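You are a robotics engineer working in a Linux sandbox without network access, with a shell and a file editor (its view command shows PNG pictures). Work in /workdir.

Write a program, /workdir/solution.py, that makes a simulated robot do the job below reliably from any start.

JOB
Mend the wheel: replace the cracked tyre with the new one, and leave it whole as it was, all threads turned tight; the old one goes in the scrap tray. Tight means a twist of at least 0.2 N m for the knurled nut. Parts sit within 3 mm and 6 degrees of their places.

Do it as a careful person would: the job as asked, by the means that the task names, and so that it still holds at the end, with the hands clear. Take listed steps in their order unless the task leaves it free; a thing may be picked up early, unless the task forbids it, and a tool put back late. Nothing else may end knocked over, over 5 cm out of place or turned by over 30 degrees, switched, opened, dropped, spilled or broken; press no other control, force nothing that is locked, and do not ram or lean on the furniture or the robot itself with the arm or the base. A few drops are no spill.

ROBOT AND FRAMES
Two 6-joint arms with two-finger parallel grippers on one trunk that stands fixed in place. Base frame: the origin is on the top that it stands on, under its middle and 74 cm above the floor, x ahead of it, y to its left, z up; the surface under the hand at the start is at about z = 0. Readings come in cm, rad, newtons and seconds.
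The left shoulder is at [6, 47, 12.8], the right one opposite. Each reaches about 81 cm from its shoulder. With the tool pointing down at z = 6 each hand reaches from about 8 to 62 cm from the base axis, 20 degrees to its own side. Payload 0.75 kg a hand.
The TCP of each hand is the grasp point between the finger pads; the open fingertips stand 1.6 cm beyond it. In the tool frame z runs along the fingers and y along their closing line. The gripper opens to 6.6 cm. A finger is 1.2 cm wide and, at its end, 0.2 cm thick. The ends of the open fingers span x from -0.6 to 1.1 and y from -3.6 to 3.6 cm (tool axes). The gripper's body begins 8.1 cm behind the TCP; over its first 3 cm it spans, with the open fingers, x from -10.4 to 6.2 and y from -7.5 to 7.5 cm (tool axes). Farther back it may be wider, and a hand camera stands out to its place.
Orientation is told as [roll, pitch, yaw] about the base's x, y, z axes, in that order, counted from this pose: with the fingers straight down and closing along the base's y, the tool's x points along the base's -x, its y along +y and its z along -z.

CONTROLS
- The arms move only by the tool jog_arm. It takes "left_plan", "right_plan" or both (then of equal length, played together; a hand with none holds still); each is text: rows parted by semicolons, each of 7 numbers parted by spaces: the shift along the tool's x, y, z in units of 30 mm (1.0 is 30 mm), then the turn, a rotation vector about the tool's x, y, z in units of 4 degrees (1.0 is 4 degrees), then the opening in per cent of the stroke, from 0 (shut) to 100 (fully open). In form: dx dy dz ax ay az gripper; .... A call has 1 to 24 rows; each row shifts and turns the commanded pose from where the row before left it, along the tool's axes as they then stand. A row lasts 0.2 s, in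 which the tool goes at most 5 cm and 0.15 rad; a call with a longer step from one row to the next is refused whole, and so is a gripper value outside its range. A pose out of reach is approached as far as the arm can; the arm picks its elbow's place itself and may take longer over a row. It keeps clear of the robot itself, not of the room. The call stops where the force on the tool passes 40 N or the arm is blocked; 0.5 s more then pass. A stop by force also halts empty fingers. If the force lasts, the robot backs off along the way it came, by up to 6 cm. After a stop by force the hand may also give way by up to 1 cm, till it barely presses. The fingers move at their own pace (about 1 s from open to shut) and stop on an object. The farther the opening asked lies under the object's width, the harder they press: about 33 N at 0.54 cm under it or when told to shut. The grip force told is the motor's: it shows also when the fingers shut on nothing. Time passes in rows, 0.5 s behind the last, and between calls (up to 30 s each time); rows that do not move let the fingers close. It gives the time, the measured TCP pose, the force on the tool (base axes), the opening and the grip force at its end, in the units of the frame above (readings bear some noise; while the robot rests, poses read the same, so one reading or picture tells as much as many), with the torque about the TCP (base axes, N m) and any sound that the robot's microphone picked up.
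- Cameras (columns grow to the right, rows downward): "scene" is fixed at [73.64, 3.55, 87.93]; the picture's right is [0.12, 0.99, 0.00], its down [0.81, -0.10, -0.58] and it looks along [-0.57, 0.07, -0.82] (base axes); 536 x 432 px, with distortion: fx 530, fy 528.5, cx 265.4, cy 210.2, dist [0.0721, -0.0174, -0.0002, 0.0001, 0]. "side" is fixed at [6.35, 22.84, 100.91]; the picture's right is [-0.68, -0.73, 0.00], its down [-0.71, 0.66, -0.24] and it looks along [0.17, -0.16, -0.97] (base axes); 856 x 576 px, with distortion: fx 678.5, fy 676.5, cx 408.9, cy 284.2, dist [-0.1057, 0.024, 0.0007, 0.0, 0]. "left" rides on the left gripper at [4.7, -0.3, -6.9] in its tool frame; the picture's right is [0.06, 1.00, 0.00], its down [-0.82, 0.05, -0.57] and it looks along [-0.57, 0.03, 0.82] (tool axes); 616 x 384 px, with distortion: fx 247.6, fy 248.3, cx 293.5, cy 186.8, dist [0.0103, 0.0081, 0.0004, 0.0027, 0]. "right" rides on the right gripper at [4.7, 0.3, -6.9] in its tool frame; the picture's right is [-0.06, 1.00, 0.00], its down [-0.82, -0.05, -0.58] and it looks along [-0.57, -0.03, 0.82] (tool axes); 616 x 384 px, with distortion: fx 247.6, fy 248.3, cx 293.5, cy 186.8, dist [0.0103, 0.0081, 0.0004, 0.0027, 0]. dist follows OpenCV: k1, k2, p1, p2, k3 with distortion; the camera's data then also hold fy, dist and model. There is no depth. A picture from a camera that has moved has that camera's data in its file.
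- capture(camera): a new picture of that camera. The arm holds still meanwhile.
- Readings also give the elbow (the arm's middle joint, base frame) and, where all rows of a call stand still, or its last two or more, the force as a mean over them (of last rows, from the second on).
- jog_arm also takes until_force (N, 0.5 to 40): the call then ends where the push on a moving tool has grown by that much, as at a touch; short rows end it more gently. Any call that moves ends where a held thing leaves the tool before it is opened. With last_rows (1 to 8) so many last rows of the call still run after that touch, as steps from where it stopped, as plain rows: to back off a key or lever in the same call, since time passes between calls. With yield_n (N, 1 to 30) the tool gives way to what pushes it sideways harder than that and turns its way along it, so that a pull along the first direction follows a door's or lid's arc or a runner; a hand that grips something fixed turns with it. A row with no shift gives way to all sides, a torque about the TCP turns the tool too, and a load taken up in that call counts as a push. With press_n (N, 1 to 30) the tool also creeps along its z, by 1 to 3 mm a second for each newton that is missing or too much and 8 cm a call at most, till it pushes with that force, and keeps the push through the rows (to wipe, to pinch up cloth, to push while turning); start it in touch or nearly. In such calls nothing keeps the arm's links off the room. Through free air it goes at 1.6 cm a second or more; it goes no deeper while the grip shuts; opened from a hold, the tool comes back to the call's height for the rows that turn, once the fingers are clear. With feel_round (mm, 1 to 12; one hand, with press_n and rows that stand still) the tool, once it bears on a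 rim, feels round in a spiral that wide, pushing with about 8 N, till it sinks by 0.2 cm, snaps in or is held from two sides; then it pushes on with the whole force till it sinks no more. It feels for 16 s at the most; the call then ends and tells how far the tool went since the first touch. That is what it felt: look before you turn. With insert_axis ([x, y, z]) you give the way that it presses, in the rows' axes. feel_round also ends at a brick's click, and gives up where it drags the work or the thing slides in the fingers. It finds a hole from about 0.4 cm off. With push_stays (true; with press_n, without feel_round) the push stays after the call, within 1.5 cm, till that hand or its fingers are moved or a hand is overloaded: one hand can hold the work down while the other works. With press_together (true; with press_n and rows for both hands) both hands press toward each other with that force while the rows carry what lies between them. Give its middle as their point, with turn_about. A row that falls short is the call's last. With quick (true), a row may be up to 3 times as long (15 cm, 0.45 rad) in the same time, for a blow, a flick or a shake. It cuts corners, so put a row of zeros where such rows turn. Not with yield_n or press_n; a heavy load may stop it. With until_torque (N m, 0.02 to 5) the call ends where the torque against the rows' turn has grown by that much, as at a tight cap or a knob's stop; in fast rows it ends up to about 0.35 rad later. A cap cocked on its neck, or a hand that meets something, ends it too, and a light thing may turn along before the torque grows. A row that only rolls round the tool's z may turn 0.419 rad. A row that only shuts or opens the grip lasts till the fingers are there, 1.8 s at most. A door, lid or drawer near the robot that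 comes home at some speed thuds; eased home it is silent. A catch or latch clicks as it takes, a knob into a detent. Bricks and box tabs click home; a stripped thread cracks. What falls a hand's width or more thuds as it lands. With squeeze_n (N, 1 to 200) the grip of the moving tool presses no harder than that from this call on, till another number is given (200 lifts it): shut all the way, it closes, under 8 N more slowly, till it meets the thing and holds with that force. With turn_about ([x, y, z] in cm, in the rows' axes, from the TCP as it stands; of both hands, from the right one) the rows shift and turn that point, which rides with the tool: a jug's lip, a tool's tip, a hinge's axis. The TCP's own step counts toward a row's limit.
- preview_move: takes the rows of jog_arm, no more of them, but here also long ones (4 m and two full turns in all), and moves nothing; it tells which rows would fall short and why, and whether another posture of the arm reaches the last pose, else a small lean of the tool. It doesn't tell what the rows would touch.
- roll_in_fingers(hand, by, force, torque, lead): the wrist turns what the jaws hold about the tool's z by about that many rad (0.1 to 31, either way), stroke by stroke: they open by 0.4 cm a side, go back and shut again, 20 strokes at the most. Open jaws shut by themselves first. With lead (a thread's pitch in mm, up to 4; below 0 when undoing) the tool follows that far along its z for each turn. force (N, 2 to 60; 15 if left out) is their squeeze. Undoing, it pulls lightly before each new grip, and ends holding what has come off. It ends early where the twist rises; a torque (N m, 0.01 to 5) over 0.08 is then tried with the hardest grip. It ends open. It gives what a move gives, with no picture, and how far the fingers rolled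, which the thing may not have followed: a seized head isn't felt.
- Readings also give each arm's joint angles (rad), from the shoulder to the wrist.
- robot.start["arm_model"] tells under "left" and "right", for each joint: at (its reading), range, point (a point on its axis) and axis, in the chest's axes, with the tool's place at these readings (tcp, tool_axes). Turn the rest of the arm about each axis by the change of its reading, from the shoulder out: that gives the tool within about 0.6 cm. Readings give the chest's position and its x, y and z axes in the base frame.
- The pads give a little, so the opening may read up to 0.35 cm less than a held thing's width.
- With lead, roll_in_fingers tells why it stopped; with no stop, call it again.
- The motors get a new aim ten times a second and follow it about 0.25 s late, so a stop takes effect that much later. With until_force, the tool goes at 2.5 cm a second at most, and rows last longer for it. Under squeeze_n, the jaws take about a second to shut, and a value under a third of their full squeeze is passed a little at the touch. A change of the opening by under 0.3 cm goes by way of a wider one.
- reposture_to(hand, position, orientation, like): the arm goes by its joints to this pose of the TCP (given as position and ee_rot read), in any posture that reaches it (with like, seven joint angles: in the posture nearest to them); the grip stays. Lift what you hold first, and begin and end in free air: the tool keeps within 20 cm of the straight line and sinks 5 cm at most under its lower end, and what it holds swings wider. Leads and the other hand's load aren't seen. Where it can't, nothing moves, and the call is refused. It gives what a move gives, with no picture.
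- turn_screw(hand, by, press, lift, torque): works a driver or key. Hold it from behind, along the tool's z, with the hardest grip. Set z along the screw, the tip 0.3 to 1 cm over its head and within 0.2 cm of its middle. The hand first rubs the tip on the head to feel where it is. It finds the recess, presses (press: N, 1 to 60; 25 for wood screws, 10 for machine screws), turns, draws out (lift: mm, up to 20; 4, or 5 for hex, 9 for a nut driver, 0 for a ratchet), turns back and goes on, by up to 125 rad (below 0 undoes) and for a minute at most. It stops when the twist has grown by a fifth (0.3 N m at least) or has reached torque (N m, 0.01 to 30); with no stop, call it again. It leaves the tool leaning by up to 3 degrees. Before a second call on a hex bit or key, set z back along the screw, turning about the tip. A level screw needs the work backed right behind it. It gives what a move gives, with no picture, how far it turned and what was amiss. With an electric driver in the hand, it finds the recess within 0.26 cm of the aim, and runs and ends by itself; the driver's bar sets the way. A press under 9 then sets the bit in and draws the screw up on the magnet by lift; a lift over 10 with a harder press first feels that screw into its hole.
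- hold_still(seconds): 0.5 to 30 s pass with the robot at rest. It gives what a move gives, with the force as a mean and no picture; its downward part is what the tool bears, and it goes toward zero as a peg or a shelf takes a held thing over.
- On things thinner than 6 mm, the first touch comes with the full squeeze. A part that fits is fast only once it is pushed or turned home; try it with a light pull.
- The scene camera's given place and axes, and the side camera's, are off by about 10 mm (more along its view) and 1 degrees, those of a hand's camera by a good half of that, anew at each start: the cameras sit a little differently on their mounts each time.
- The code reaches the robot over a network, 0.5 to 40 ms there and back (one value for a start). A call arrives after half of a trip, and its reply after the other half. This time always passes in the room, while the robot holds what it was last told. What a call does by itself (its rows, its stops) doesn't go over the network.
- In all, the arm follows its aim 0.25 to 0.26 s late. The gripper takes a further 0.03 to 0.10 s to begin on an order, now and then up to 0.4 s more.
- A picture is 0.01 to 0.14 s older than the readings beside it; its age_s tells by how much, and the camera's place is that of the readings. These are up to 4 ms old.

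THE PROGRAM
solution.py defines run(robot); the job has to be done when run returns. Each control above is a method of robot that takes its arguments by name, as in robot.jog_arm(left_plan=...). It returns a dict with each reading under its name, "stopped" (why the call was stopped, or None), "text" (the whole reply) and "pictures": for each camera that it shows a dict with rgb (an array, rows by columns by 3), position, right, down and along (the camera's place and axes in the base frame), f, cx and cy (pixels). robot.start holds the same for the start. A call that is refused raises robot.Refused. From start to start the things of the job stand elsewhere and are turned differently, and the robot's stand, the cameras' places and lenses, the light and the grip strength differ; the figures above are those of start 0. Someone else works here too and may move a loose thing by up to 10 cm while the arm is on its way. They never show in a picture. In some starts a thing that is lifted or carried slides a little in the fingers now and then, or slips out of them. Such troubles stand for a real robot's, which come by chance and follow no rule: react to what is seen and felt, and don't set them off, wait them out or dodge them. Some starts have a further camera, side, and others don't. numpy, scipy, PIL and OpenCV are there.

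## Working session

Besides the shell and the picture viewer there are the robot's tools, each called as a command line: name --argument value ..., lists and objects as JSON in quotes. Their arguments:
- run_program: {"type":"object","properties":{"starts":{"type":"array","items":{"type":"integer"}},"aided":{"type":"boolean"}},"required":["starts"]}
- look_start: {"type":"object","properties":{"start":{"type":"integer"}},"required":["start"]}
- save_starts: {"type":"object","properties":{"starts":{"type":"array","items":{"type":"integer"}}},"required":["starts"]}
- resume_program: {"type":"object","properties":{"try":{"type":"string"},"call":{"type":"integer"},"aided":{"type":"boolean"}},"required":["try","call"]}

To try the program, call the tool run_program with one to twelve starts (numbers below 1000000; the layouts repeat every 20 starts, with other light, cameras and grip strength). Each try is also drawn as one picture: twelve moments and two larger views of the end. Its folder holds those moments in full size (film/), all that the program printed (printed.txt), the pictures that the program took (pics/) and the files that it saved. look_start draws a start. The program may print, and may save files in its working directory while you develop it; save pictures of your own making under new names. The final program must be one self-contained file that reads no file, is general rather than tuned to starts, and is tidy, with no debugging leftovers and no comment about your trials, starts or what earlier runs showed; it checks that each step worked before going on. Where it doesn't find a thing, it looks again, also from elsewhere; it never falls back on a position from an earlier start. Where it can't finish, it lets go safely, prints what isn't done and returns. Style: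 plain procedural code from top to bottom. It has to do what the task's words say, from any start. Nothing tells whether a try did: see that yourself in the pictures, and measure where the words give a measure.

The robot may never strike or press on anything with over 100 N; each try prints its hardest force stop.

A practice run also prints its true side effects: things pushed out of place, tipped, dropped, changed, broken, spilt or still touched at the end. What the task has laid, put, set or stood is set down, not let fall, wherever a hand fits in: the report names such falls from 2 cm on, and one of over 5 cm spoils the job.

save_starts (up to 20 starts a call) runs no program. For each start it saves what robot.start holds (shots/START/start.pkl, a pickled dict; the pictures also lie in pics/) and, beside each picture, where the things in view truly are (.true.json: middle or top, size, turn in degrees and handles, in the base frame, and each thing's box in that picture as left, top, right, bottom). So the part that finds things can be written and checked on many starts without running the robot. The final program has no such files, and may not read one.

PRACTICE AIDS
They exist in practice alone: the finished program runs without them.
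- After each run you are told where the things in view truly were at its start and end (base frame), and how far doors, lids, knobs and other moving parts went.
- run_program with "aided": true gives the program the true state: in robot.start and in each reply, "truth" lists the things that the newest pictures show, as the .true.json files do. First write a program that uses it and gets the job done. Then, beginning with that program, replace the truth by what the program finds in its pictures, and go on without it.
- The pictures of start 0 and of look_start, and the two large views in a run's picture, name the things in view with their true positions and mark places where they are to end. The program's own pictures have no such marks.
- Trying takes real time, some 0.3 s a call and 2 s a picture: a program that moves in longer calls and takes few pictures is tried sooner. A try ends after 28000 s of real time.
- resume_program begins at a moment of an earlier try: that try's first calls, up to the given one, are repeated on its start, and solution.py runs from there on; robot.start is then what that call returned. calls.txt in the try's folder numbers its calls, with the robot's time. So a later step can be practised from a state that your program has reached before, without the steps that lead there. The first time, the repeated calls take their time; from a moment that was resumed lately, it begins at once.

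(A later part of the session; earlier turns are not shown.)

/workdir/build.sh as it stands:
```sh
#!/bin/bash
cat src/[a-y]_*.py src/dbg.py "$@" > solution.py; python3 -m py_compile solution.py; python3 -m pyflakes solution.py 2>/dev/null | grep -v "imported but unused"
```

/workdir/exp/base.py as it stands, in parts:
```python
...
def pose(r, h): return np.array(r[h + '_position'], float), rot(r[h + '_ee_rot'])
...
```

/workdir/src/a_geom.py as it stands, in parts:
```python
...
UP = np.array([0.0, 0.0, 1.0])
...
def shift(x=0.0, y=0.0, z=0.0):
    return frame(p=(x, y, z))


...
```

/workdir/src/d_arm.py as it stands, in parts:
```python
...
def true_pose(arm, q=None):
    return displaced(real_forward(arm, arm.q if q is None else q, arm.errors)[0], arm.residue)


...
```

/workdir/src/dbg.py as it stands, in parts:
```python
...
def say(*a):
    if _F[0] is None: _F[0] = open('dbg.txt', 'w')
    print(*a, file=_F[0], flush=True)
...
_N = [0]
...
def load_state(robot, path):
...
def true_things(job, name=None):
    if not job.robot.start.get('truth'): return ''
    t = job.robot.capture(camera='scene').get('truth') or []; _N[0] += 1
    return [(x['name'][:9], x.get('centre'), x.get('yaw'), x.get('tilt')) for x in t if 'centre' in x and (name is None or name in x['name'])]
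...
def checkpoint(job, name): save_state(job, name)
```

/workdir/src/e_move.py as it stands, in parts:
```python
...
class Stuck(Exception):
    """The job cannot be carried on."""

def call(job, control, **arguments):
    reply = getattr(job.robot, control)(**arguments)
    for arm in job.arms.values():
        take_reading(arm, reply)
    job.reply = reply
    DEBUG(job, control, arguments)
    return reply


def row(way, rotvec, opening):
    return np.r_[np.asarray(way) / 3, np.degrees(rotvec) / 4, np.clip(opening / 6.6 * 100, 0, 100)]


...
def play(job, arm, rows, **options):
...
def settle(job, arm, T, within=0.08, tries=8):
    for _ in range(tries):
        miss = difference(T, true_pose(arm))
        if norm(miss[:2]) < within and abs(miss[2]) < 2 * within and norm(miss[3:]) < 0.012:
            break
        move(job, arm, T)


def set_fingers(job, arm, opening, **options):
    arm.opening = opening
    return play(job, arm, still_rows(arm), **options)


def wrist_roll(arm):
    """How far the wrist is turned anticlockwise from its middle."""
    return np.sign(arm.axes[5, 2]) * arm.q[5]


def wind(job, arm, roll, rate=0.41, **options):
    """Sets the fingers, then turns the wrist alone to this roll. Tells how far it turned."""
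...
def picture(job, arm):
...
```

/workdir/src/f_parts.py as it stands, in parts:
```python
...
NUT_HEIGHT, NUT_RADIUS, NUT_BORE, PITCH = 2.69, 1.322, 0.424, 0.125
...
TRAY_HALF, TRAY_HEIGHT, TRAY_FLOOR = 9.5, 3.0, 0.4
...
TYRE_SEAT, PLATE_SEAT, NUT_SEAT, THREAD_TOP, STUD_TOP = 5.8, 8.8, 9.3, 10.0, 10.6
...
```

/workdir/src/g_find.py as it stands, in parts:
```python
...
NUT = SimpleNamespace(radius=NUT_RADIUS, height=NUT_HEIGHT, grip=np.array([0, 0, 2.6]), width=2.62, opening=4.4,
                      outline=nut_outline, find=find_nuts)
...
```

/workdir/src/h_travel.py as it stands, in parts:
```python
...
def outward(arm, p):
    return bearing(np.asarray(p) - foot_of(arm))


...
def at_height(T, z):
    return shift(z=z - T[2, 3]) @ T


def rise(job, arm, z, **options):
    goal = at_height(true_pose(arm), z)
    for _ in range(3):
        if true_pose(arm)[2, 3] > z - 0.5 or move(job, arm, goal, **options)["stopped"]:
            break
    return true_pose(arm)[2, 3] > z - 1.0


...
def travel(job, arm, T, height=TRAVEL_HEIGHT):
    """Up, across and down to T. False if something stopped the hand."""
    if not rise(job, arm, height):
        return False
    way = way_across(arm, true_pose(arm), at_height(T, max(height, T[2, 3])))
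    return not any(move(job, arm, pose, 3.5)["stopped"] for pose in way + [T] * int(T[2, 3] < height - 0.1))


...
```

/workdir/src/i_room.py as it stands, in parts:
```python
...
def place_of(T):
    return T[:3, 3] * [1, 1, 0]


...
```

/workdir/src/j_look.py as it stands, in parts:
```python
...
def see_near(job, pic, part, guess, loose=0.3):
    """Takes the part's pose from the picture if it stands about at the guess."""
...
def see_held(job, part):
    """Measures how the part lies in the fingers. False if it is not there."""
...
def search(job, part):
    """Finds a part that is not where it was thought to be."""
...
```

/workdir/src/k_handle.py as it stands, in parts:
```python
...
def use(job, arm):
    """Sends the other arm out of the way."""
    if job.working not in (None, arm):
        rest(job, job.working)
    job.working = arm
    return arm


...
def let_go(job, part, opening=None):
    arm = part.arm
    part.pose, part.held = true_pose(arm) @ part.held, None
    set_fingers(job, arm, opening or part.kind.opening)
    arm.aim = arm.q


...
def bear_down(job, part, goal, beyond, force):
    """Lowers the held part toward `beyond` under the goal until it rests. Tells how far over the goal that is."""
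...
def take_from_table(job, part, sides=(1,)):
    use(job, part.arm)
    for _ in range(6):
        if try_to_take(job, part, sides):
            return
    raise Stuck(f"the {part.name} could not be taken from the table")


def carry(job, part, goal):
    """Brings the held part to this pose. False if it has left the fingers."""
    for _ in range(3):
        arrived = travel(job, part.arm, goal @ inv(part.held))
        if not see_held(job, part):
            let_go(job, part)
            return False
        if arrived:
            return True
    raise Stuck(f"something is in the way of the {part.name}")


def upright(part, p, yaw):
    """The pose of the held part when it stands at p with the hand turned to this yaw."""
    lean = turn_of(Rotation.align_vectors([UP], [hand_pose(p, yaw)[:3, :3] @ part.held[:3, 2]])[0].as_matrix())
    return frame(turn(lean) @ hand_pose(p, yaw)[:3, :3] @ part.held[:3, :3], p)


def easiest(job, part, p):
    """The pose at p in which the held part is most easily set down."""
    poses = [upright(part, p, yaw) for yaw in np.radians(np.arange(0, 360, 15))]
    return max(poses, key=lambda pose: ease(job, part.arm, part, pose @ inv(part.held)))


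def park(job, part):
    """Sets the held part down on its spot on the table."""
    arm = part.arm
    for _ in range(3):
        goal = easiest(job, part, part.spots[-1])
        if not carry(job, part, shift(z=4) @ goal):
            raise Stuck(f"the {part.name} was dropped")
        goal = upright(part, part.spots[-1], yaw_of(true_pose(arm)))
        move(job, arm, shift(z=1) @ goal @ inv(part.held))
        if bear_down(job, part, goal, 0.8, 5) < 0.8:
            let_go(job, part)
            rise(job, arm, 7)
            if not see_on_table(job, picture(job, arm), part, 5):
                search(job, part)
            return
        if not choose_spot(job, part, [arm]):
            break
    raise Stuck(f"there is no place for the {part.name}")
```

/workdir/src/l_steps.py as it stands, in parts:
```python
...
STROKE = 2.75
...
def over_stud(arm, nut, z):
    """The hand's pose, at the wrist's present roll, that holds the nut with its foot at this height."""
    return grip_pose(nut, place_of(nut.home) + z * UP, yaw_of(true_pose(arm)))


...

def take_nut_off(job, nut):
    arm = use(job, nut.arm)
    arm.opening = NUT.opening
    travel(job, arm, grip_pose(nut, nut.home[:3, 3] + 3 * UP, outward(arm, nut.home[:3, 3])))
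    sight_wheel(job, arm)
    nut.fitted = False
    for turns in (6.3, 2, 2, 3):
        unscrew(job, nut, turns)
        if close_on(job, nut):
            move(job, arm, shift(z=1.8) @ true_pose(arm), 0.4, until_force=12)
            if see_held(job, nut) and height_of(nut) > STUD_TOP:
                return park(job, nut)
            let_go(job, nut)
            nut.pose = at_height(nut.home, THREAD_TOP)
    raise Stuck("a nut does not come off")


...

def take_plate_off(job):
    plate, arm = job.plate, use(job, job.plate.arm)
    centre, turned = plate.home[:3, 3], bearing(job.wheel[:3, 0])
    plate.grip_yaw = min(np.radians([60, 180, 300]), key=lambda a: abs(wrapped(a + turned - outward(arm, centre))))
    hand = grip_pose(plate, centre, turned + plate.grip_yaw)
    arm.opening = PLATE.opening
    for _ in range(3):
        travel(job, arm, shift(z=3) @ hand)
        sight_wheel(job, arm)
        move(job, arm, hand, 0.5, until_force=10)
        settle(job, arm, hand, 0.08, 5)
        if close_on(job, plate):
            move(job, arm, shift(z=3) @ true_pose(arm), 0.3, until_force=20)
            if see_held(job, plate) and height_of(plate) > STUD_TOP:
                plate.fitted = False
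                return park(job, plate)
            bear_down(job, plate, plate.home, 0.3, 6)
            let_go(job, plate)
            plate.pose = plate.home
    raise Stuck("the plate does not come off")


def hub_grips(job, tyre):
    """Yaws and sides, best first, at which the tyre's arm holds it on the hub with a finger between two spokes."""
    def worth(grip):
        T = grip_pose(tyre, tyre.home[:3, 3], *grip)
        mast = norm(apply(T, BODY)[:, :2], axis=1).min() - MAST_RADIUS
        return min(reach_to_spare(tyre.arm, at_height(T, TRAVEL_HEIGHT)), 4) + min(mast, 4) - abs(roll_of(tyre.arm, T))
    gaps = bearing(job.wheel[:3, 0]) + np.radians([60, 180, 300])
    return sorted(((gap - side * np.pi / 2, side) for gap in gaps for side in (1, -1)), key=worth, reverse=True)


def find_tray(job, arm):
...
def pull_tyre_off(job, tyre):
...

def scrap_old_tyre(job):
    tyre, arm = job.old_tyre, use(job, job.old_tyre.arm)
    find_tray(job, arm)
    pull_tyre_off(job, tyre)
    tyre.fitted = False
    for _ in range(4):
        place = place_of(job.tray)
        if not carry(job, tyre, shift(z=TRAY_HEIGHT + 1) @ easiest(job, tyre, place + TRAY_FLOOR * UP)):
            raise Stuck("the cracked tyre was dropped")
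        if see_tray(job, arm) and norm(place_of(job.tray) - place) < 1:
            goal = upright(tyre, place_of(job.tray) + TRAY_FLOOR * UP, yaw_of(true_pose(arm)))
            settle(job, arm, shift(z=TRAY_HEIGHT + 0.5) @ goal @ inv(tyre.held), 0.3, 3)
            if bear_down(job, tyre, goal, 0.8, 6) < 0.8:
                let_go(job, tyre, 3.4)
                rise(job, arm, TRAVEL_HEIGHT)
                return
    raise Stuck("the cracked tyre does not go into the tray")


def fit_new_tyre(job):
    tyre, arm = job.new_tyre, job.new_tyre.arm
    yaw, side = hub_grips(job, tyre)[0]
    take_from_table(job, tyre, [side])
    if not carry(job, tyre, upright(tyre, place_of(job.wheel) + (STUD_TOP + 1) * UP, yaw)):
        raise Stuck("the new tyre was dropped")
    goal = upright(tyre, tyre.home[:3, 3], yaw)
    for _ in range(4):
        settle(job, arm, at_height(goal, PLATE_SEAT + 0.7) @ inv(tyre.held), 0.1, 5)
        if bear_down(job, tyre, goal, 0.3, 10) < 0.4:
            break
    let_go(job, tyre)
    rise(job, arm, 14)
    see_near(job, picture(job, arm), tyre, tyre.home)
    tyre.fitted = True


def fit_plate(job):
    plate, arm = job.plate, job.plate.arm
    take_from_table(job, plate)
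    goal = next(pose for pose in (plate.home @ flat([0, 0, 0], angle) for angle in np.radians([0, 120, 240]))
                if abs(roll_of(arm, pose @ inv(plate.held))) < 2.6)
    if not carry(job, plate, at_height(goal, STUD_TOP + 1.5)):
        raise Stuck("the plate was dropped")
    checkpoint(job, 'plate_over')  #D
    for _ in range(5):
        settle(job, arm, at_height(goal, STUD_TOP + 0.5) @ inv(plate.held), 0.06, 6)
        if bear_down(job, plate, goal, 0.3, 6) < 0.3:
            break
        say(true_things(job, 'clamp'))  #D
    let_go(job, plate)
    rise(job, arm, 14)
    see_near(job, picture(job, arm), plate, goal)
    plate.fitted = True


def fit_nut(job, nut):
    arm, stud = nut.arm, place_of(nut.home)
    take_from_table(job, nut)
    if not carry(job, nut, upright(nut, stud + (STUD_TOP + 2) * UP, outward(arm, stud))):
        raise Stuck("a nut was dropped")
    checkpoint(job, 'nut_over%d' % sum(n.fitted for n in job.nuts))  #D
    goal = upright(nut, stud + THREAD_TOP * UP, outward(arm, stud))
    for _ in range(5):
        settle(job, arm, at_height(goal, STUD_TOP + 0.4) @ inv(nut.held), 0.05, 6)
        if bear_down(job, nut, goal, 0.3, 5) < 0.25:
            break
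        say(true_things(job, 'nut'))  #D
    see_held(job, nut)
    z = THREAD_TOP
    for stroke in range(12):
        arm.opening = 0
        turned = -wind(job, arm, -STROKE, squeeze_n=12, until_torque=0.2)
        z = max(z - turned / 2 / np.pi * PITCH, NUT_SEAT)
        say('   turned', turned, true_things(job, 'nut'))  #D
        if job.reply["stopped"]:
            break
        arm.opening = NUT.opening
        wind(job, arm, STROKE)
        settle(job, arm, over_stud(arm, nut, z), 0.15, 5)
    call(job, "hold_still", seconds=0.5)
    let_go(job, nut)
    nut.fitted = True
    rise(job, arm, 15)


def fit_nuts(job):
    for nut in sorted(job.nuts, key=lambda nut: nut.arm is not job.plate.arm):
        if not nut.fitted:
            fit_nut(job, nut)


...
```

```bash
cd /workdir && awk '/===== fit the plate/,0' runs/021_start4/dbg.txt | cut -c1-420
```

```text
===== fit the plate
   grip 0.2457700434463784 1 18.9188238310366
#227 t=403.8 jog_ r [19.96 -2.49 16.01] yaw 88.2 lean [ 0.1 -0.8] F [ 0.8  1.5 -2.3] T [0.01, -0.07, 0.0] gap 3.96 0.1  
#228 t=407.3 jog_ r [ 39.83 -41.65  15.04] yaw 0.3 lean [-1.7  2.1] F [-2.3 -0.1 -1.5] T [-0.03, 0.06, 0.02] gap 3.96 0.1  
#229 picture right
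   see plate 190 0.89 [ 40.1  -41.88  -0.07  -0.22   0.28 -58.63]
#230 t=408.7 jog_ r [ 40.27 -41.85   6.57] yaw 0.3 lean [0.4 0.2] F [ 0.4 -0.9  1.8] T [0.03, 0.11, -0.01] gap 3.96 0.0  
#231 picture right
   see plate 129 0.91 [ 40.09 -41.91  -0.04   0.13   0.23 -59.78]
#232 t=409.7 jog_ r [ 40.16 -41.96   5.77] yaw 0.4 lean [-0.2 -0.1] F [0.8 0.5 2.7] T [0.04, 0.17, 0.01] gap 3.96 0.1  
#233 t=412.0 jog_ r [ 40.23 -41.86   2.19] yaw 0.4 lean [ 0.1 -0.1] F [ 1.1 -0.1  2.8] T [-0.05, 0.15, 0.01] gap 3.96 0.1 {'until_force': 10} 
#234 picture right
   see plate 97 0.94 [ 40.1  -41.93  -0.02   0.11   0.22 -59.51]
#235 t=413.1 jog_ r [ 40.01 -41.87   2.15] yaw -0.1 lean [-0.1 -0.1] F [ 4.5  0.2 -0.7] T [0.01, 0.01, 0.01] gap 3.96 0.0  
#236 t=414.0 jog_ r [ 39.98 -41.93   2.24] yaw 0.5 lean [-0.1  0. ] F [ 1.3  0.1 -1.6] T [-0.04, 0.01, 0.05] gap 3.96 0.1  
#237 t=414.9 jog_ r [ 40.01 -41.93   2.28] yaw 0.4 lean [-0.  -0.1] F [ 0.6  0.6 -2.6] T [-0.05, 0.14, 0.08] gap 3.96 0.1  
#238 t=416.1 jog_ r [ 40.08 -41.93   2.36] yaw -0.1 lean [0.1 0.3] F [-1.1 -0.1  1. ] T [-0.01, -0.16, 0.01] gap 1.9 32.7 {'squeeze_n': 200} 
#239 picture right
   held plate 84 0.92 [ 0.1  -0.    0.06  0.37  0.23 -0.74] tilt 0.4
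#240 t=417.9 jog_ r [ 39.98 -42.06  15.93] yaw -0.5 lean [0.1 0.3] F [ 1.1  0.2 -3.2] T [-0.04, -0.13, 0.05] gap 0.0 25.7  
#241 t=418.6 jog_ r [ 39.95 -42.06  15.98] yaw -0.6 lean [-0.   0.3] F [-1.4  0.8 -1.3] T [0.03, -0.13, 0.04] gap 0.0 25.4  stopped in row 1 (right hand): the held thing left the tool; the commanded pose is now the measured one
   gap 0.0 [('new tyre', [26.5, -4.5, 7.3], -107.0, 0), ('clamp pla', [41.0, -43.1, 1.1], -150.0, 0), ('knurled n', [13.3, -18.7, 1.4], 123.0, 0), ('knurled n', [42.0, 39.8, 1.4], 149.0, 0), ('knurled n', [4.4, -20.0, 1.4], 122.0, 0), ('cracked t', [28.8, 23.3, 1.9], -105.0, 0), ('scrap tra', [29.0, 23.5, 1.5], -90.0, 0)]
#243 t=419.9 jog_ r [ 39.94 -42.11  15.99] yaw -0.7 lean [-0.   0.1] F [-1.7 -0.3 -0.2] T [0.02, 0.05, -0.01] gap 4.0 0.1  
STUCK the plate was dropped [('new tyre', [26.5, -4.5, 7.3], -107.0, 0), ('clamp pla', [41.0, -43.1, 1.1], -150.0, 0), ('knurled n', [13.3, -18.7, 1.4], 123.0, 0), ('knurled n', [42.0, 39.8, 1.4], 149.0, 0), ('knurled n', [4.4, -20.0, 1.4], 122.0, 0), ('cracked t', [28.8, 23.3, 1.9], -105.0, 0), ('scrap tra', [29.0, 23.5, 1.5], -90.0, 0)]
```

View /workdir/runs/021_start4/film.png

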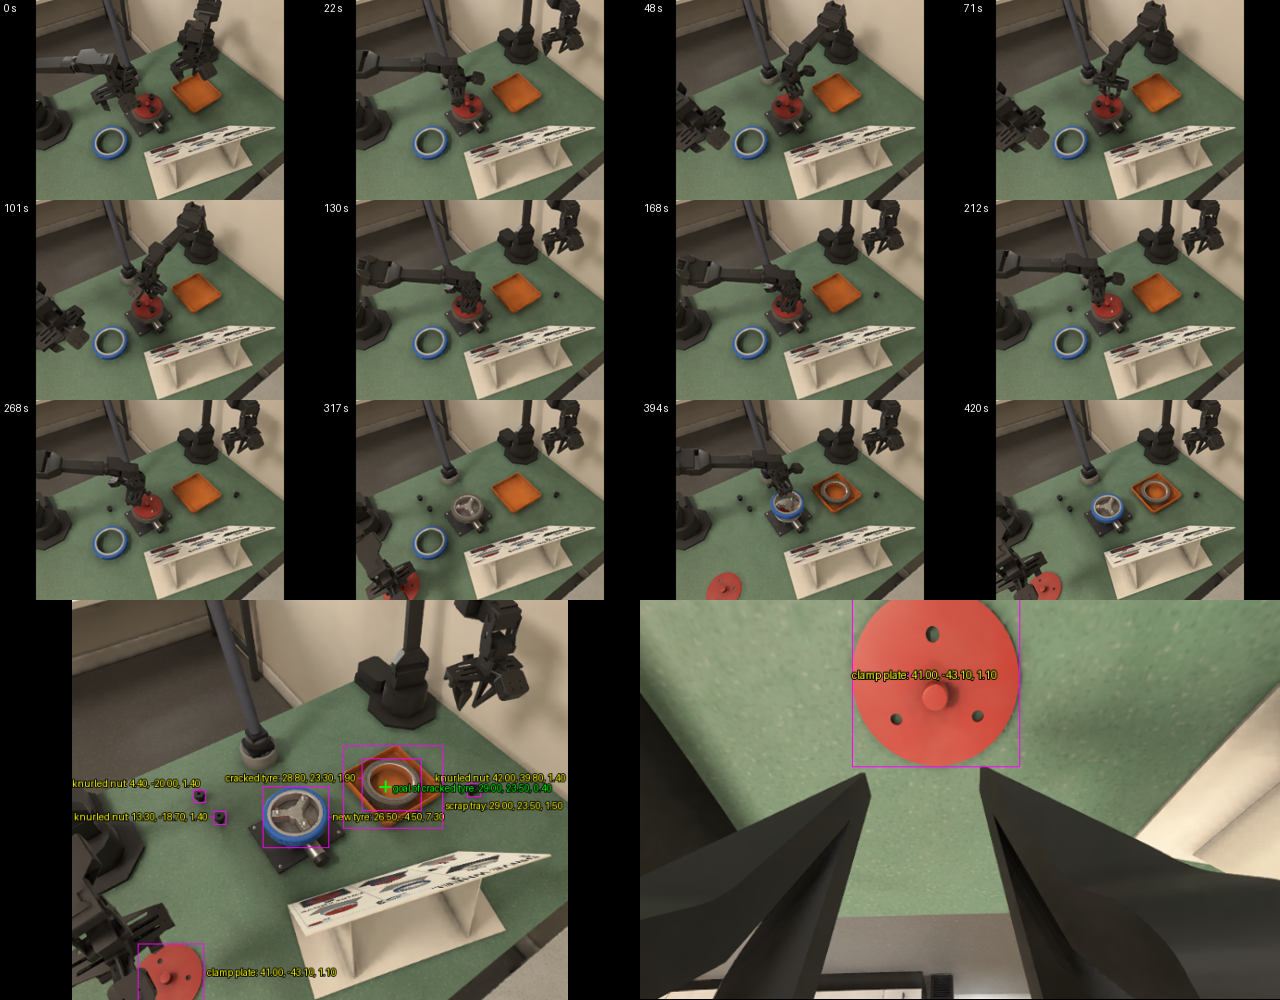

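```bash
cd /workdir && awk '/^#313/,0' runs/021_start0/dbg.txt | grep -E "until_torque|turned|hold|until_force|held" | sed -E "s/, \('knurled n', \[[0-9.]+, [-0-9.]+, 1.4\][^)]*\)//g; s/the commanded pose.*//" | cut -c1-330 | head -70; tail -n 3 runs/021_start0/calls.txt | cut -c1-200; ls runs/021_start0
```

```text
#313 t=511.9 jog_ l [37.45  6.32 12.25] yaw 148.9 lean [-0.   0.3] F [-1.7  2.2 -0.1] T [0.13, 0.02, 0.08] gap 2.59 10.1 {'squeeze_n': 12, 'until_torque': 0.2} 
   turned 5.481197479364033 [('knurled n', [35.5, 5.5, 11.0], 136.0, 0)]
#317 t=521.6 jog_ l [37.45  6.29 11.97] yaw 149.1 lean [-0.1  0.3] F [-1.8  1.5  0. ] T [0.13, 0.03, 0.02] gap 2.54 10.0 {'squeeze_n': 12, 'until_torque': 0.2} 
   turned 5.4708110299776305 [('knurled n', [35.5, 5.5, 10.9], -165.0, 0)]
#321 t=530.9 jog_ l [37.41  6.36 11.93] yaw 149.0 lean [-0.  -0.4] F [ 2.7 -4.7 -0.9] T [0.07, 0.0, 0.0] gap 2.6 9.9 {'squeeze_n': 12, 'until_torque': 0.2} 
   turned 5.477405841712624 [('knurled n', [35.5, 5.5, 10.7], -115.0, 0)]
#326 t=541.9 jog_ l [38.62  6.66 11.69] yaw -168.9 lean [ 1.1 -0.8] F [ 3.3 -5.2  5.2] T [-0.05, -0.05, -0.09] gap 2.0 8.8 {'squeeze_n': 12, 'until_torque': 0.2} stopped in row 14 (left hand): the torque grew by the amount asked; 
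   turned 4.765463958477316 [('knurled n', [35.5, 5.5, 10.7], 58.0, 0)]
#328 t=542.9 hold l [38.61  6.67 11.69] yaw -168.5 lean [ 1.  -0.7] F [ 1.6 -1.3  1. ] T [-0.1, -0.06, -0.02] gap 1.95 9.4 {'seconds': 0.5} 
#338 t=556.4 jog_ l [52.09 48.74  2.89] yaw -1.6 lean [0.3 0.3] F [0.2 0.2 2.5] T [0.02, 0.1, -0.04] gap 4.46 0.0 {'until_force': 10} 
   held nut 51 0.80 [ 0.04 -0.02  0.05 -0.26  0.14  0.  ] tilt 0.6
   held nut 52 0.81 [-0.02  0.02  0.05 -0.23  0.23  0.  ] tilt 0.9
#354 t=573.1 jog_ l [31.38  9.85 13.3 ] yaw -58.3 lean [-0. -1.] F [-2.   3.6 -1.6] T [-0.09, -0.04, -0.01] gap 2.56 33.0 {'until_force': 5} stopped in row 5 (left hand): the force on the tool changed by as much as was asked; 
#355 t=574.7 jog_ l [31.29  9.95 12.75] yaw -58.4 lean [-0.5 -0.1] F [-0.8  1.4 -2.4] T [-0.16, -0.14, -0.03] gap 2.56 32.6 {'until_force': 5} stopped in row 5 (left hand): the force on the tool changed by as much as was asked; 
#356 t=576.0 jog_ l [31.31  9.93 12.75] yaw -58.5 lean [ 0.1 -0.4] F [ 0.2 -0.3  1.5] T [-0.11, 0.01, 0.01] gap 2.56 33.0 {'until_force': 5} stopped in row 3 (left hand): the force on the tool changed by as much as was asked; 
   held nut 52 0.81 [ 0.02 -0.   -0.01 -0.02  0.25 -0.  ] tilt 1.2
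#358 t=578.1 jog_ l [31.38  9.84 12.69] yaw 145.2 lean [ 0.4 -0.8] F [ 2.9 -5.  -4. ] T [-0.08, 0.01, 0.02] gap 2.57 14.0 {'squeeze_n': 12, 'until_torque': 0.2} 
   turned 2.727870921660807 [('knurled n', [35.5, 5.5, 10.7], 58.0, 0), ('knurled n', [29.5, 9.0, 11.4], -53.0, 0)]
#362 t=587.9 jog_ l [31.36  9.84 12.36] yaw 145.2 lean [-0.1  0.2] F [ 0.5 -1.1  4.9] T [0.11, 0.06, 0.03] gap 2.63 9.6 {'squeeze_n': 12, 'until_torque': 0.2} 
   turned 5.481697529324551 [('knurled n', [35.5, 5.5, 10.7], 58.0, 0), ('knurled n', [29.5, 9.0, 11.3], -6.0, 0)]
#365 t=597.4 jog_ l [31.42  9.83 12.23] yaw 146.1 lean [0.1 0. ] F [-0.4 -1.8  0.6] T [0.03, 0.1, 0.03] gap 2.58 9.7 {'squeeze_n': 12, 'until_torque': 0.2} 
   turned 5.453899102204674 [('knurled n', [35.5, 5.5, 10.7], 58.0, 0), ('knurled n', [29.5, 9.0, 11.2], 42.0, 0)]
#368 t=606.0 jog_ l [31.41  9.83 12.19] yaw 145.5 lean [0.  0.1] F [-0.2 -1.1  0.2] T [0.11, 0.03, 0.03] gap 2.6 10.1 {'squeeze_n': 12, 'until_torque': 0.2} 
   turned 5.465206838773019 [('knurled n', [35.5, 5.5, 10.7], 58.0, 0), ('knurled n', [29.5, 9.0, 11.1], 90.0, 0)]
#371 t=614.7 jog_ l [31.39  9.83 12.15] yaw 145.5 lean [-0.1  0.3] F [ 0.5 -0.9  0.2] T [0.04, -0.02, 0.03] gap 2.56 10.4 {'squeeze_n': 12, 'until_torque': 0.2} 
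   turned 5.4727461932478025 [('knurled n', [35.5, 5.5, 10.7], 58.0, 0), ('knurled n', [29.5, 9.0, 11.0], 136.0, 0)]
#374 t=623.3 jog_ l [31.43  9.82 12.13] yaw 145.5 lean [0.  0.2] F [0.5 0.3 0.7] T [0.08, -0.06, 0.04] gap 2.58 10.1 {'squeeze_n': 12, 'until_torque': 0.2} 
   turned 5.470802800406368 [('knurled n', [35.5, 5.5, 10.7], 58.0, 0), ('knurled n', [29.5, 9.0, 10.9], -171.0, 0)]
#377 t=631.9 jog_ l [31.4   9.81 12.11] yaw 145.7 lean [-0.   0.3] F [ 0.2 -3.6  0. ] T [0.07, -0.01, 0.04] gap 2.62 9.7 {'squeeze_n': 12, 'until_torque': 0.2} 
   turned 5.463242258927103 [('knurled n', [35.5, 5.5, 10.7], 58.0, 0), ('knurled n', [29.5, 9.0, 10.7], -122.0, 0)]
#380 t=639.6 jog_ l [31.29 10.13 12.08] yaw -79.0 lean [-0.2  1.1] F [-1.3  1.7  1.6] T [-0.07, 0.08, -0.18] gap 2.64 11.6 {'squeeze_n': 12, 'until_torque': 0.2} stopped in row 11 (left hand): the torque grew by the amount asked; 
   turned 3.100945765599849 [('knurled n', [35.5, 5.5, 10.7], 58.0, 0), ('knurled n', [29.5, 9.0, 10.7], 72.0, 0)]
#382 t=640.6 hold l [31.28 10.14 12.08] yaw -78.3 lean [-0.2  1.1] F [-0.8  1.6  1.8] T [-0.05, 0.07, -0.08] gap 2.6 10.8 {'seconds': 0.5} 
#392 t=652.2 jog_ r [ 40.98 -25.17   2.5 ] yaw 26.9 lean [0.1 0. ] F [1.2 0.5 1.4] T [-0.03, 0.08, 0.03] gap 4.41 0.0 {'until_force': 10} 
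   held nut 57 0.88 [-0.13 -0.08 -0.   -0.48  0.61  0.01] tilt 1.7
   held nut 58 0.89 [ 0.01 -0.01 -0.05  0.26 -0.36 -0.  ] tilt 1.3
#407 t=667.2 jog_ r [31.3   2.95 13.13] yaw 63.4 lean [1.3 2.2] F [1.3 5.1 3.1] T [-0.12, 0.07, -0.01] gap 2.59 32.9 {'until_force': 5} stopped in row 7 (right hand): the force on the tool changed by as much as was asked; 
#408 t=668.3 jog_ r [31.24  2.86 13.48] yaw 63.3 lean [1.2 2. ] F [-5.  -6.5 -1.9] T [0.08, -0.07, 0.01] gap 2.59 33.0 {'until_force': 5} stopped in row 2 (right hand): the force on the tool changed by as much as was asked; 
#416 t=675.6 jog_ r [31.3   2.79 12.74] yaw 63.5 lean [0.7 1.1] F [2.5 5.  1.3] T [-0.15, -0.01, 0.01] gap 2.59 33.3 {'until_force': 5} stopped in row 5 (right hand): the force on the tool changed by as much as was asked; 
#417 t=676.6 jog_ r [31.26  2.77 12.56] yaw 63.4 lean [0.8 1.2] F [-1.9 -4.2 -4.2] T [0.15, -0.11, -0.04] gap 2.57 32.6 {'until_force': 5} stopped in row 2 (right hand): the force on the tool changed by as much as was asked; 
   held nut 64 0.93 [ 0.03  0.01  0.01 -0.03  1.2  -0.  ] tilt 2.5
#419 t=678.9 jog_ r [31.36  3.14 12.53] yaw -94.0 lean [1.4 2. ] F [ 1.2  2.7 -3.6] T [0.13, -0.1, 0.03] gap 2.57 13.6 {'squeeze_n': 12, 'until_torque': 0.2} 
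   turned 2.7503956387617605 [('knurled n', [35.5, 5.5, 10.7], 58.0, 0), ('knurled n', [29.5, 9.0, 10.7], 72.0, 0), ('knurled n', [29.5, 2.0, 11.4], -53.0, 0)]
#425 t=690.3 jog_ r [31.35  2.9  11.77] yaw -93.7 lean [-0.5 -0.7] F [-0.9  0.  -0.2] T [0.05, 0.06, 0.02] gap 2.39 9.2 {'squeeze_n': 12, 'until_torque': 0.2} 
   turned 5.483692497821319 [('knurled n', [35.5, 5.5, 10.7], 58.0, 0), ('knurled n', [29.5, 9.0, 10.7], 72.0, 0), ('knurled n', [29.5, 2.0, 11.3], -4.0, 0)]
#430 t=700.7 jog_ r [31.38  2.92 12.63] yaw -94.2 lean [0.2 0.2] F [-2.1 -4.5 -7.3] T [0.18, 0.03, 0.04] gap 2.58 10.4 {'squeeze_n': 12, 'until_torque': 0.2} 
   turned 5.473661585718312 [('knurled n', [35.5, 5.5, 10.7], 58.0, 0), ('knurled n', [29.5, 9.0, 10.7], 72.0, 0), ('knurled n', [29.5, 2.0, 11.2], 42.0, 0)]
#435 t=711.0 jog_ r [31.38  3.09 12.13] yaw -93.8 lean [0.4 0.5] F [ 5.   6.5 -0.4] T [0.08, -0.11, 0.03] gap 2.57 10.2 {'squeeze_n': 12, 'until_torque': 0.2} 
   turned 5.481407114056955 [('knurled n', [35.5, 5.5, 10.7], 58.0, 0), ('knurled n', [29.5, 9.0, 10.7], 72.0, 0), ('knurled n', [29.5, 2.0, 11.1], 101.0, 0)]
#441 t=722.5 jog_ r [31.36  2.9  12.28] yaw -94.0 lean [0.  0.2] F [ 1.1  1.9 -0.6] T [-0.01, -0.01, 0.06] gap 2.62 10.1 {'squeeze_n': 12, 'until_torque': 0.2} 
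   turned 5.480581449645306 [('knurled n', [35.5, 5.5, 10.7], 58.0, 0), ('knurled n', [29.5, 9.0, 10.7], 72.0, 0), ('knurled n', [29.5, 2.0, 11.0], 149.0, 0)]
#446 t=732.9 jog_ r [31.34  2.98 12.17] yaw -94.1 lean [ 0.1 -0.1] F [-1.7 -5.4  0.1] T [0.04, 0.05, 0.05] gap 2.57 9.3 {'squeeze_n': 12, 'until_torque': 0.2} 
   turned 5.479967508049274 [('knurled n', [35.5, 5.5, 10.7], 58.0, 0), ('knurled n', [29.5, 9.0, 10.7], 72.0, 0), ('knurled n', [29.5, 2.0, 10.8], -166.0, 0)]
#449 t=741.5 jog_ r [31.37  3.03 12.1 ] yaw -93.1 lean [0.1 0.1] F [2.6 3.8 8.2] T [-0.12, 0.12, 0.07] gap 2.54 9.7 {'squeeze_n': 12, 'until_torque': 0.2} 
   turned 5.459002989945928 [('knurled n', [35.5, 5.5, 10.7], 58.0, 0), ('knurled n', [29.5, 9.0, 10.7], 72.0, 0), ('knurled n', [29.5, 2.0, 10.7], -107.0, 0)]
#453 t=751.3 jog_ r [30.52  3.57 11.37] yaw -36.1 lean [0.  0.2] F [-1.4  1.5 -0.8] T [0.2, -0.07, -0.08] gap 2.24 7.2 {'squeeze_n': 12, 'until_torque': 0.2} stopped in row 15 (right hand): the torque grew by the amount asked; 
   turned 4.491675252082998 [('knurled n', [35.5, 5.5, 10.7], 58.0, 0), ('knurled n', [29.5, 9.0, 10.7], 72.0, 0), ('knurled n', [29.5, 2.0, 10.7], 78.0, 0)]
#455 t=752.4 hold r [30.51  3.56 11.37] yaw -35.6 lean [-0.1  0.1] F [2.5 9.1 0.6] T [-0.13, 0.0, -0.03] gap 2.19 9.7 {'seconds': 0.5} 
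458 755.6 s jog_arm
459 757.5 s jog_arm
460 759.6 s jog_arm
calls.txt
dbg.txt
film
film.png
nut_over0.pkl
nut_over1.pkl
nut_over2.pkl
off1.pkl
off2.pkl
off3.pkl
pics
pk
plate_over.pkl
printed.txt
solution.py
step1.pkl
step2.pkl
step3.pkl
step4.pkl
step5.pkl
step6.pkl
step7.pkl
step8.pkl
```

```bash
cd /workdir && sed -n 318,328p runs/021_start0/calls.txt; ls exp; cat > exp/tq.py <<'E'

def run(robot):
    job = load_state(robot, '021_start0/nut_over0')
    arm = job.arms['left']; arm.aim = arm.q; arm.lag = np.zeros(6)
    nut = [n for n in job.nuts if n.held is not None][0]
    def tz():
        return np.mean([call(job, 'hold_still', seconds=0.5)['left_ft_torque'][2] for _ in range(2)])
    def yaw():
        return [t[1:3] for t in true_things(job, 'nut') if t[1][2] > 5]
    arm.opening = 0
    set_fingers(job, arm, 0, squeeze_n=200)
    say('RES start', tz(), yaw(), np.degrees(wrist_roll(arm)))
    wind(job, arm, wrist_roll(arm) - np.radians(120))
    say('RES', tz(), yaw(), np.degrees(wrist_roll(arm)))
    total = 0
    for i in range(30):
        play(job, arm, [row(np.zeros(3), np.radians(4) * UP, 0)]); total += 4
        t = tz()
        say('RES cmd', total, 'roll %.1f' % np.degrees(wrist_roll(arm)), 'tz %.3f' % t, yaw(), arm.gap, true_pose(arm)[:3, 3])
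        if abs(t) > 0.42: break
    for i in range(14):
        play(job, arm, [row(np.zeros(3), -np.radians(4) * UP, 0)]); total -= 4
        t = tz()
        say('RES cmd', total, 'roll %.1f' % np.degrees(wrist_roll(arm)), 'tz %.3f' % t, yaw(), arm.gap, true_pose(arm)[:3, 3])
E
./build.sh exp/tq.py; grep -E "^#32[2-5]" runs/021_start0/dbg.txt | cut -c1-200
```

```text
318 521.6 s capture
319 525.3 s jog_arm
320 526.2 s jog_arm
321 530.9 s jog_arm
322 530.9 s capture
323 534.7 s jog_arm
324 535.6 s jog_arm
325 536.5 s jog_arm
326 541.9 s jog_arm
327 541.9 s capture
328 542.9 s hold_still
base.py
common.py
e1.py
e10.py
e11.py
e2.py
e3.py
e4.py
e5.py
e6.py
e7.py
e8.py
e9.py
s1.py
#323 t=534.7 jog_ l [37.48  6.4  12.2 ] yaw 102.8 lean [-0.1 -0.3] F [-0.3 -1.  -1.3] T [-0.13, 0.01, -0.01] gap 4.45 0.2  
#324 t=535.6 jog_ l [37.51  6.35 12.1 ] yaw 103.5 lean [ 0.1 -0.5] F [ 5.1 -6.5  0.9] T [0.01, 0.12, -0.05] gap 4.45 0.0  
#325 t=536.5 jog_ l [37.43  6.44 12.  ] yaw 103.2 lean [-0.2 -0. ] F [-0.3 -0.2  1.4] T [-0.15, -0.07, 0.02] gap 4.45 0.0  
```

resume_program --try "021_start0" --call 325 --aided true

```text
start 0: the program ran to its end; ended at 661 s after 177 calls; force stops 0; side effects: wh nut0 is still touched; picture: runs/022_start0/film.png
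truly, at the start (base frame, cm): new tyre middle [27.8, -15.2, 1.5], turned -81.0 degrees; clamp plate middle [31.5, 5.5, 9.9], turned -90.0 degrees; knurled nut middle [35.5, 5.5, 10.7], turned -90.0 degrees; knurled nut middle [29.5, 9.0, 10.7], turned -90.0 degrees; knurled nut middle [29.5, 2.0, 10.7], turned -90.0 degrees; cracked tyre middle [31.5, 5.5, 7.3], turned -90.0 degrees; scrap top [34.0, 33.5, 0.4], turned -90.0 degrees; scrap tray middle [34.0, 33.5, 1.5], turned -90.0 degrees; leaflet middle [56.7, 11.2, 13.3], turned -90.0 degrees
truly, at the end (base frame, cm): new tyre middle [31.4, 5.4, 7.3], turned -90.0 degrees; clamp plate middle [31.6, 5.5, 9.9], turned -90.0 degrees; knurled nut middle [35.5, 5.5, 10.7], turned 90.0 degrees; knurled nut middle [50.5, 48.1, 1.4], turned 158.0 degrees; knurled nut middle [39.5, -25.6, 1.4], turned 61.0 degrees; cracked tyre middle [34.0, 33.3, 1.9], turned -16.0 degrees; scrap top [34.0, 33.5, 0.4], turned -90.0 degrees; leaflet middle [56.7, 11.2, 13.3], turned -90.0 degrees; scrap tray middle [34.0, 33.5, 1.5], turned -90.0 degrees; induction plate middle [26.5, -80.0, 14.3], turned -90.0 degrees
```

```bash
cd /workdir && grep RES runs/022_start0/dbg.txt | cut -c1-150
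```

```text
RES start 0.015 [([35.5, 5.5, 10.7], -115.0)] 157.04945039645378
RES 0.03 [([35.5, 5.5, 10.7], 126.0)] 37.86603296535542
RES cmd 4 roll 33.4 tz 0.020 [([35.5, 5.5, 10.7], 122.0)] 2.54 [37.4   6.37 11.89]
RES cmd 8 roll 29.4 tz 0.025 [([35.5, 5.5, 10.7], 118.0)] 2.54 [37.4   6.37 11.89]
RES cmd 12 roll 25.8 tz 0.040 [([35.5, 5.5, 10.7], 114.0)] 2.54 [37.39  6.36 11.89]
RES cmd 16 roll 21.9 tz 0.025 [([35.5, 5.5, 10.7], 110.0)] 2.54 [37.39  6.36 11.89]
RES cmd 20 roll 17.4 tz 0.050 [([35.5, 5.5, 10.7], 105.0)] 2.54 [37.39  6.36 11.88]
RES cmd 24 roll 13.4 tz 0.050 [([35.5, 5.5, 10.7], 101.0)] 2.54 [37.39  6.37 11.88]
RES cmd 28 roll 9.4 tz 0.025 [([35.5, 5.5, 10.7], 97.0)] 2.54 [37.38  6.35 11.88]
RES cmd 32 roll 5.6 tz 0.020 [([35.5, 5.5, 10.7], 94.0)] 2.54 [37.38  6.35 11.88]
RES cmd 36 roll 1.7 tz 0.020 [([35.5, 5.5, 10.7], 90.0)] 2.54 [37.37  6.35 11.88]
RES cmd 40 roll -2.0 tz 0.040 [([35.5, 5.5, 10.7], 86.0)] 2.54 [37.37  6.34 11.88]
RES cmd 44 roll -6.6 tz 0.005 [([35.5, 5.5, 10.7], 81.0)] 2.54 [37.37  6.34 11.87]
RES cmd 48 roll -10.3 tz 0.055 [([35.5, 5.5, 10.7], 78.0)] 2.54 [37.36  6.34 11.87]
RES cmd 52 roll -14.6 tz 0.085 [([35.5, 5.5, 10.7], 73.0)] 2.54 [37.36  6.34 11.87]
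RES cmd 56 roll -18.0 tz 0.085 [([35.5, 5.5, 10.7], 70.0)] 2.54 [37.35  6.34 11.87]
RES cmd 60 roll -21.9 tz 0.100 [([35.5, 5.5, 10.7], 66.0)] 2.54 [37.35  6.34 11.87]
RES cmd 64 roll -25.9 tz 0.155 [([35.5, 5.5, 10.7], 62.0)] 2.54 [37.35  6.34 11.87]
RES cmd 68 roll -29.3 tz 0.185 [([35.5, 5.5, 10.7], 59.0)] 2.54 [37.35  6.34 11.87]
RES cmd 72 roll -33.1 tz 0.270 [([35.5, 5.5, 10.7], 55.0)] 2.54 [37.32  6.34 11.88]
RES cmd 76 roll -36.6 tz 0.330 [([35.5, 5.5, 10.7], 51.0)] 2.54 [37.32  6.34 11.88]
RES cmd 80 roll -40.2 tz 0.390 [([35.5, 5.5, 10.7], 48.0)] 2.54 [37.32  6.36 11.88]
RES cmd 84 roll -44.4 tz 0.360 [([35.5, 5.5, 10.7], 47.0)] 2.56 [37.33  6.37 11.87]
RES cmd 88 roll -48.5 tz 0.320 [([35.5, 5.5, 10.7], 47.0)] 2.57 [37.33  6.38 11.86]
RES cmd 92 roll -52.9 tz 0.260 [([35.5, 5.5, 10.7], 46.0)] 2.56 [37.32  6.4  11.84]
RES cmd 96 roll -57.6 tz 0.185 [([35.5, 5.5, 10.7], 46.0)] 2.56 [37.34  6.41 11.83]
RES cmd 100 roll -61.4 tz 0.175 [([35.5, 5.5, 10.7], 46.0)] 2.53 [37.35  6.42 11.82]
RES cmd 104 roll -65.2 tz 0.280 [([35.5, 5.5, 10.7], 45.0)] 2.52 [37.35  6.43 11.81]
RES cmd 108 roll -68.4 tz 0.370 [([35.5, 5.5, 10.7], 45.0)] 2.52 [37.35  6.43 11.81]
RES cmd 112 roll -72.1 tz 0.435 [([35.5, 5.5, 10.7], 44.0)] 2.53 [37.35  6.44 11.8 ]
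RES cmd 108 roll -71.8 tz -0.085 [([35.5, 5.5, 10.7], 44.0)] 2.53 [37.35  6.44 11.8 ]
RES cmd 104 roll -69.0 tz -0.245 [([35.5, 5.5, 10.7], 44.0)] 2.52 [37.35  6.43 11.79]
RES cmd 100 roll -65.1 tz -0.335 [([35.5, 5.5, 10.7], 45.0)] 2.52 [37.34  6.41 11.79]
RES cmd 96 roll -61.1 tz -0.320 [([35.5, 5.5, 10.7], 49.0)] 2.52 [37.34  6.4  11.79]
RES cmd 92 roll -56.7 tz -0.255 [([35.5, 5.5, 10.7], 53.0)] 2.52 [37.34  6.4  11.79]
RES cmd 88 roll -51.8 tz -0.190 [([35.5, 5.5, 10.7], 58.0)] 2.52 [37.33  6.4  11.79]
RES cmd 84 roll -47.7 tz -0.110 [([35.5, 5.5, 10.7], 62.0)] 2.52 [37.33  6.4  11.79]
RES cmd 80 roll -43.5 tz -0.080 [([35.5, 5.5, 10.7], 66.0)] 2.52 [37.33  6.4  11.79]
RES cmd 76 roll -39.5 tz -0.065 [([35.5, 5.5, 10.7], 70.0)] 2.52 [37.33  6.4  11.79]
RES cmd 72 roll -35.5 tz -0.075 [([35.5, 5.5, 10.7], 74.0)] 2.52 [37.33  6.4  11.79]
RES cmd 68 roll -31.5 tz -0.040 [([35.5, 5.5, 10.7], 78.0)] 2.52 [37.33  6.4  11.79]
RES cmd 64 roll -27.6 tz -0.050 [([35.5, 5.5, 10.7], 82.0)] 2.52 [37.33  6.4  11.79]
RES cmd 60 roll -23.2 tz -0.030 [([35.5, 5.5, 10.7], 86.0)] 2.52 [37.33  6.4  11.79]
RES cmd 56 roll -19.6 tz -0.045 [([35.5, 5.5, 10.7], 90.0)] 2.52 [37.33  6.41 11.79]
```

```bash
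cd /workdir && python3 - <<'E'
p='src/e_move.py'; s=open(p).read()
s=s.replace('''def call(job''','''class Dropped(Exception):
    """The part has left the fingers."""


def call(job''',1)
open(p,'w').write(s)

p='src/k_handle.py'; s=open(p).read()
s=s.replace('''    """Brings the held part to this pose. False if it has left the fingers."""
    for _ in range(3):
        arrived = travel(job, part.arm, goal @ inv(part.held))
        if not see_held(job, part):
            let_go(job, part)
            return False
        if arrived:
            return True
    raise Stuck(f"something is in the way of the {part.name}")
''','''    """Brings the held part to this pose."""
    for _ in range(3):
        arrived = travel(job, part.arm, goal @ inv(part.held))
        if not see_held(job, part):
            let_go(job, part)
            raise Dropped
        if arrived:
            return
    raise Stuck(f"something is in the way of the {part.name}")


def bring(job, part, take, put, sides=(1,)):
    """Takes the part and puts it in its place, picking it up again if it slips out on the way."""
    for _ in range(5):
        try:
            take(job, part)
            return put(job, part)
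        except Dropped:
            say('   DROPPED', part.name, part.pose[:3, 3], true_things(job))  #D
            checkpoint(job, 'drop%d' % _N[0])  #D
            search(job, part)
            take = lambda job, part: take_from_table(job, part, sides)
    raise Stuck(f"the {part.name} keeps slipping out of the fingers")
''')
s=s.replace('''        if not carry(job, part, shift(z=4) @ goal):
            raise Stuck(f"the {part.name} was dropped")
''','''        carry(job, part, shift(z=4) @ goal)
''')
open(p,'w').write(s)

p='src/l_steps.py'; s=open(p).read()
s=s.replace("                return park(job, nut)","                return").replace("                return park(job, plate)","                return")
s=s.replace("        take_nut_off(job, nut)\n","        bring(job, nut, take_nut_off, park)\n")
s=s.replace('''def take_plate_off(job):
    plate, arm = job.plate, use(job, job.plate.arm)
''','''def lift_plate_off(job, plate):
    arm = use(job, plate.arm)
''')
s=s.replace('''def hub_grips(job, tyre):''','''def take_plate_off(job):
    bring(job, job.plate, lift_plate_off, park)


def hub_grips(job, tyre):''')
s=s.replace('''def scrap_old_tyre(job):
    tyre, arm = job.old_tyre, use(job, job.old_tyre.arm)
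    find_tray(job, arm)
    pull_tyre_off(job, tyre)
    tyre.fitted = False
''','''def scrap_old_tyre(job):
    find_tray(job, use(job, job.old_tyre.arm))
    bring(job, job.old_tyre, pull_tyre_off, put_in_tray, (1, -1))


def put_in_tray(job, tyre):
    arm = tyre.arm
    tyre.fitted = False
''')
s=s.replace('''        if not carry(job, tyre, shift(z=TRAY_HEIGHT + 1) @ easiest(job, tyre, place + TRAY_FLOOR * UP)):
            raise Stuck("the cracked tyre was dropped")
''','''        carry(job, tyre, shift(z=TRAY_HEIGHT + 1) @ easiest(job, tyre, place + TRAY_FLOOR * UP))
''')
s=s.replace('''    tyre, arm = job.new_tyre, job.new_tyre.arm
    yaw, side = hub_grips(job, tyre)[0]
    take_from_table(job, tyre, [side])
    if not carry(job, tyre, upright(tyre, place_of(job.wheel) + (STUD_TOP + 1) * UP, yaw)):
        raise Stuck("the new tyre was dropped")
''','''    side = hub_grips(job, job.new_tyre)[0][1]
    bring(job, job.new_tyre, lambda job, tyre: take_from_table(job, tyre, [side]), put_tyre_on, [side])


def put_tyre_on(job, tyre):
    arm, yaw = tyre.arm, hub_grips(job, tyre)[0][0]
    carry(job, tyre, upright(tyre, place_of(job.wheel) + (STUD_TOP + 1) * UP, yaw))
''')
s=s.replace("if bear_down(job, tyre, goal, 0.3, 10) < 0.4:","if bear_down(job, tyre, goal, 0.7, 10) < 0.4:")
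s=s.replace('''    plate, arm = job.plate, job.plate.arm
    take_from_table(job, plate)
''','''    bring(job, job.plate, take_from_table, put_plate_on)


def put_plate_on(job, plate):
    arm = plate.arm
''')
s=s.replace('''    if not carry(job, plate, at_height(goal, STUD_TOP + 1.5)):
        raise Stuck("the plate was dropped")
''','''    carry(job, plate, at_height(goal, STUD_TOP + 1.5))
''')
a=s.index('def fit_nut(job, nut):'); b=s.index('def fit_nuts(job):')
s=s[:a]+'''def twist_felt(job, arm):
    return job.reply[arm.name + "_ft_torque"][2]


def regrip(job, nut, roll):
    arm = nut.arm
    arm.opening = NUT.opening
    wind(job, arm, roll)
    settle(job, arm, over_stud(arm, nut, nut.pose[2, 3]), 0.15, 5)
    arm.opening = 0


def run_down(job, nut):
    """Turns the nut clockwise until it meets the plate. Tells the turns made and the twist of free running."""
    arm, turns, running = nut.arm, 0, []
    for stroke in range(12):
        arm.opening = 0
        turned = -wind(job, arm, -STROKE, squeeze_n=200 if stroke else 12, until_torque=0.15) / 2 / np.pi
        turns += turned
        nut.pose = at_height(nut.home, max(THREAD_TOP - turns * PITCH, NUT_SEAT))
        say('   turned %.2f' % turns, [t[1:] for t in true_things(job, 'nut') if t[1][2] > 5])  #D
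        if job.reply["stopped"] and turns > 5:
            break
        running.append(twist_felt(job, arm))
        regrip(job, nut, STROKE)
    return turns, np.median(running)


def tighten(job, nut, running):
    """Turns the nut on in small steps, to well over the twist asked for. Tells the most that it bore."""
    arm, felt = nut.arm, []
    regrip(job, nut, 1.5)
    set_fingers(job, arm, 0, squeeze_n=200)
    while len(felt) < 40 and sum(twist > 0.2 for twist in felt) < 10:
        wind(job, arm, wrist_roll(arm) - (0.05 if felt and felt[-1] > 0.1 else 0.1))
        felt.append(twist_felt(job, arm) - running)
        if felt[-1] > 0.3:
            call(job, "hold_still", seconds=0.5)
            felt.append(twist_felt(job, arm) - running)
            if felt[-1] > 0.3:
                break
    say('   TIGHT', np.array(felt), running, [t[1:] for t in true_things(job, 'nut') if t[1][2] > 5])  #D
    return np.sort(felt)[-2]


def screw_nut_on(job, nut):
    arm, stud = nut.arm, place_of(nut.home)
    carry(job, nut, upright(nut, stud + (STUD_TOP + 2) * UP, outward(arm, stud)))
    checkpoint(job, 'nut_over%d' % sum(n.fitted for n in job.nuts))  #D
    goal = upright(nut, stud + THREAD_TOP * UP, outward(arm, stud))
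    for _ in range(5):
        settle(job, arm, at_height(goal, STUD_TOP + 0.4) @ inv(nut.held), 0.05, 6)
        if bear_down(job, nut, goal, 0.3, 5) < 0.25:
            break
        say('   MISSED', true_things(job, 'nut'))  #D
    see_held(job, nut)
    nut.held = None
    turns, running = run_down(job, nut)
    for _ in range(3):
        if tighten(job, nut, running) > 0.26:
            break
    set_fingers(job, arm, NUT.opening)
    arm.aim = arm.q
    nut.fitted = True
    rise(job, arm, 15)
    see_near(job, picture(job, arm), nut, nut.home)


'''+s[b:]
s=s.replace("            fit_nut(job, nut)\n","            bring(job, nut, take_from_table, screw_nut_on)\n")
open(p,'w').write(s)
E
./build.sh
```

```text
(no output)
```

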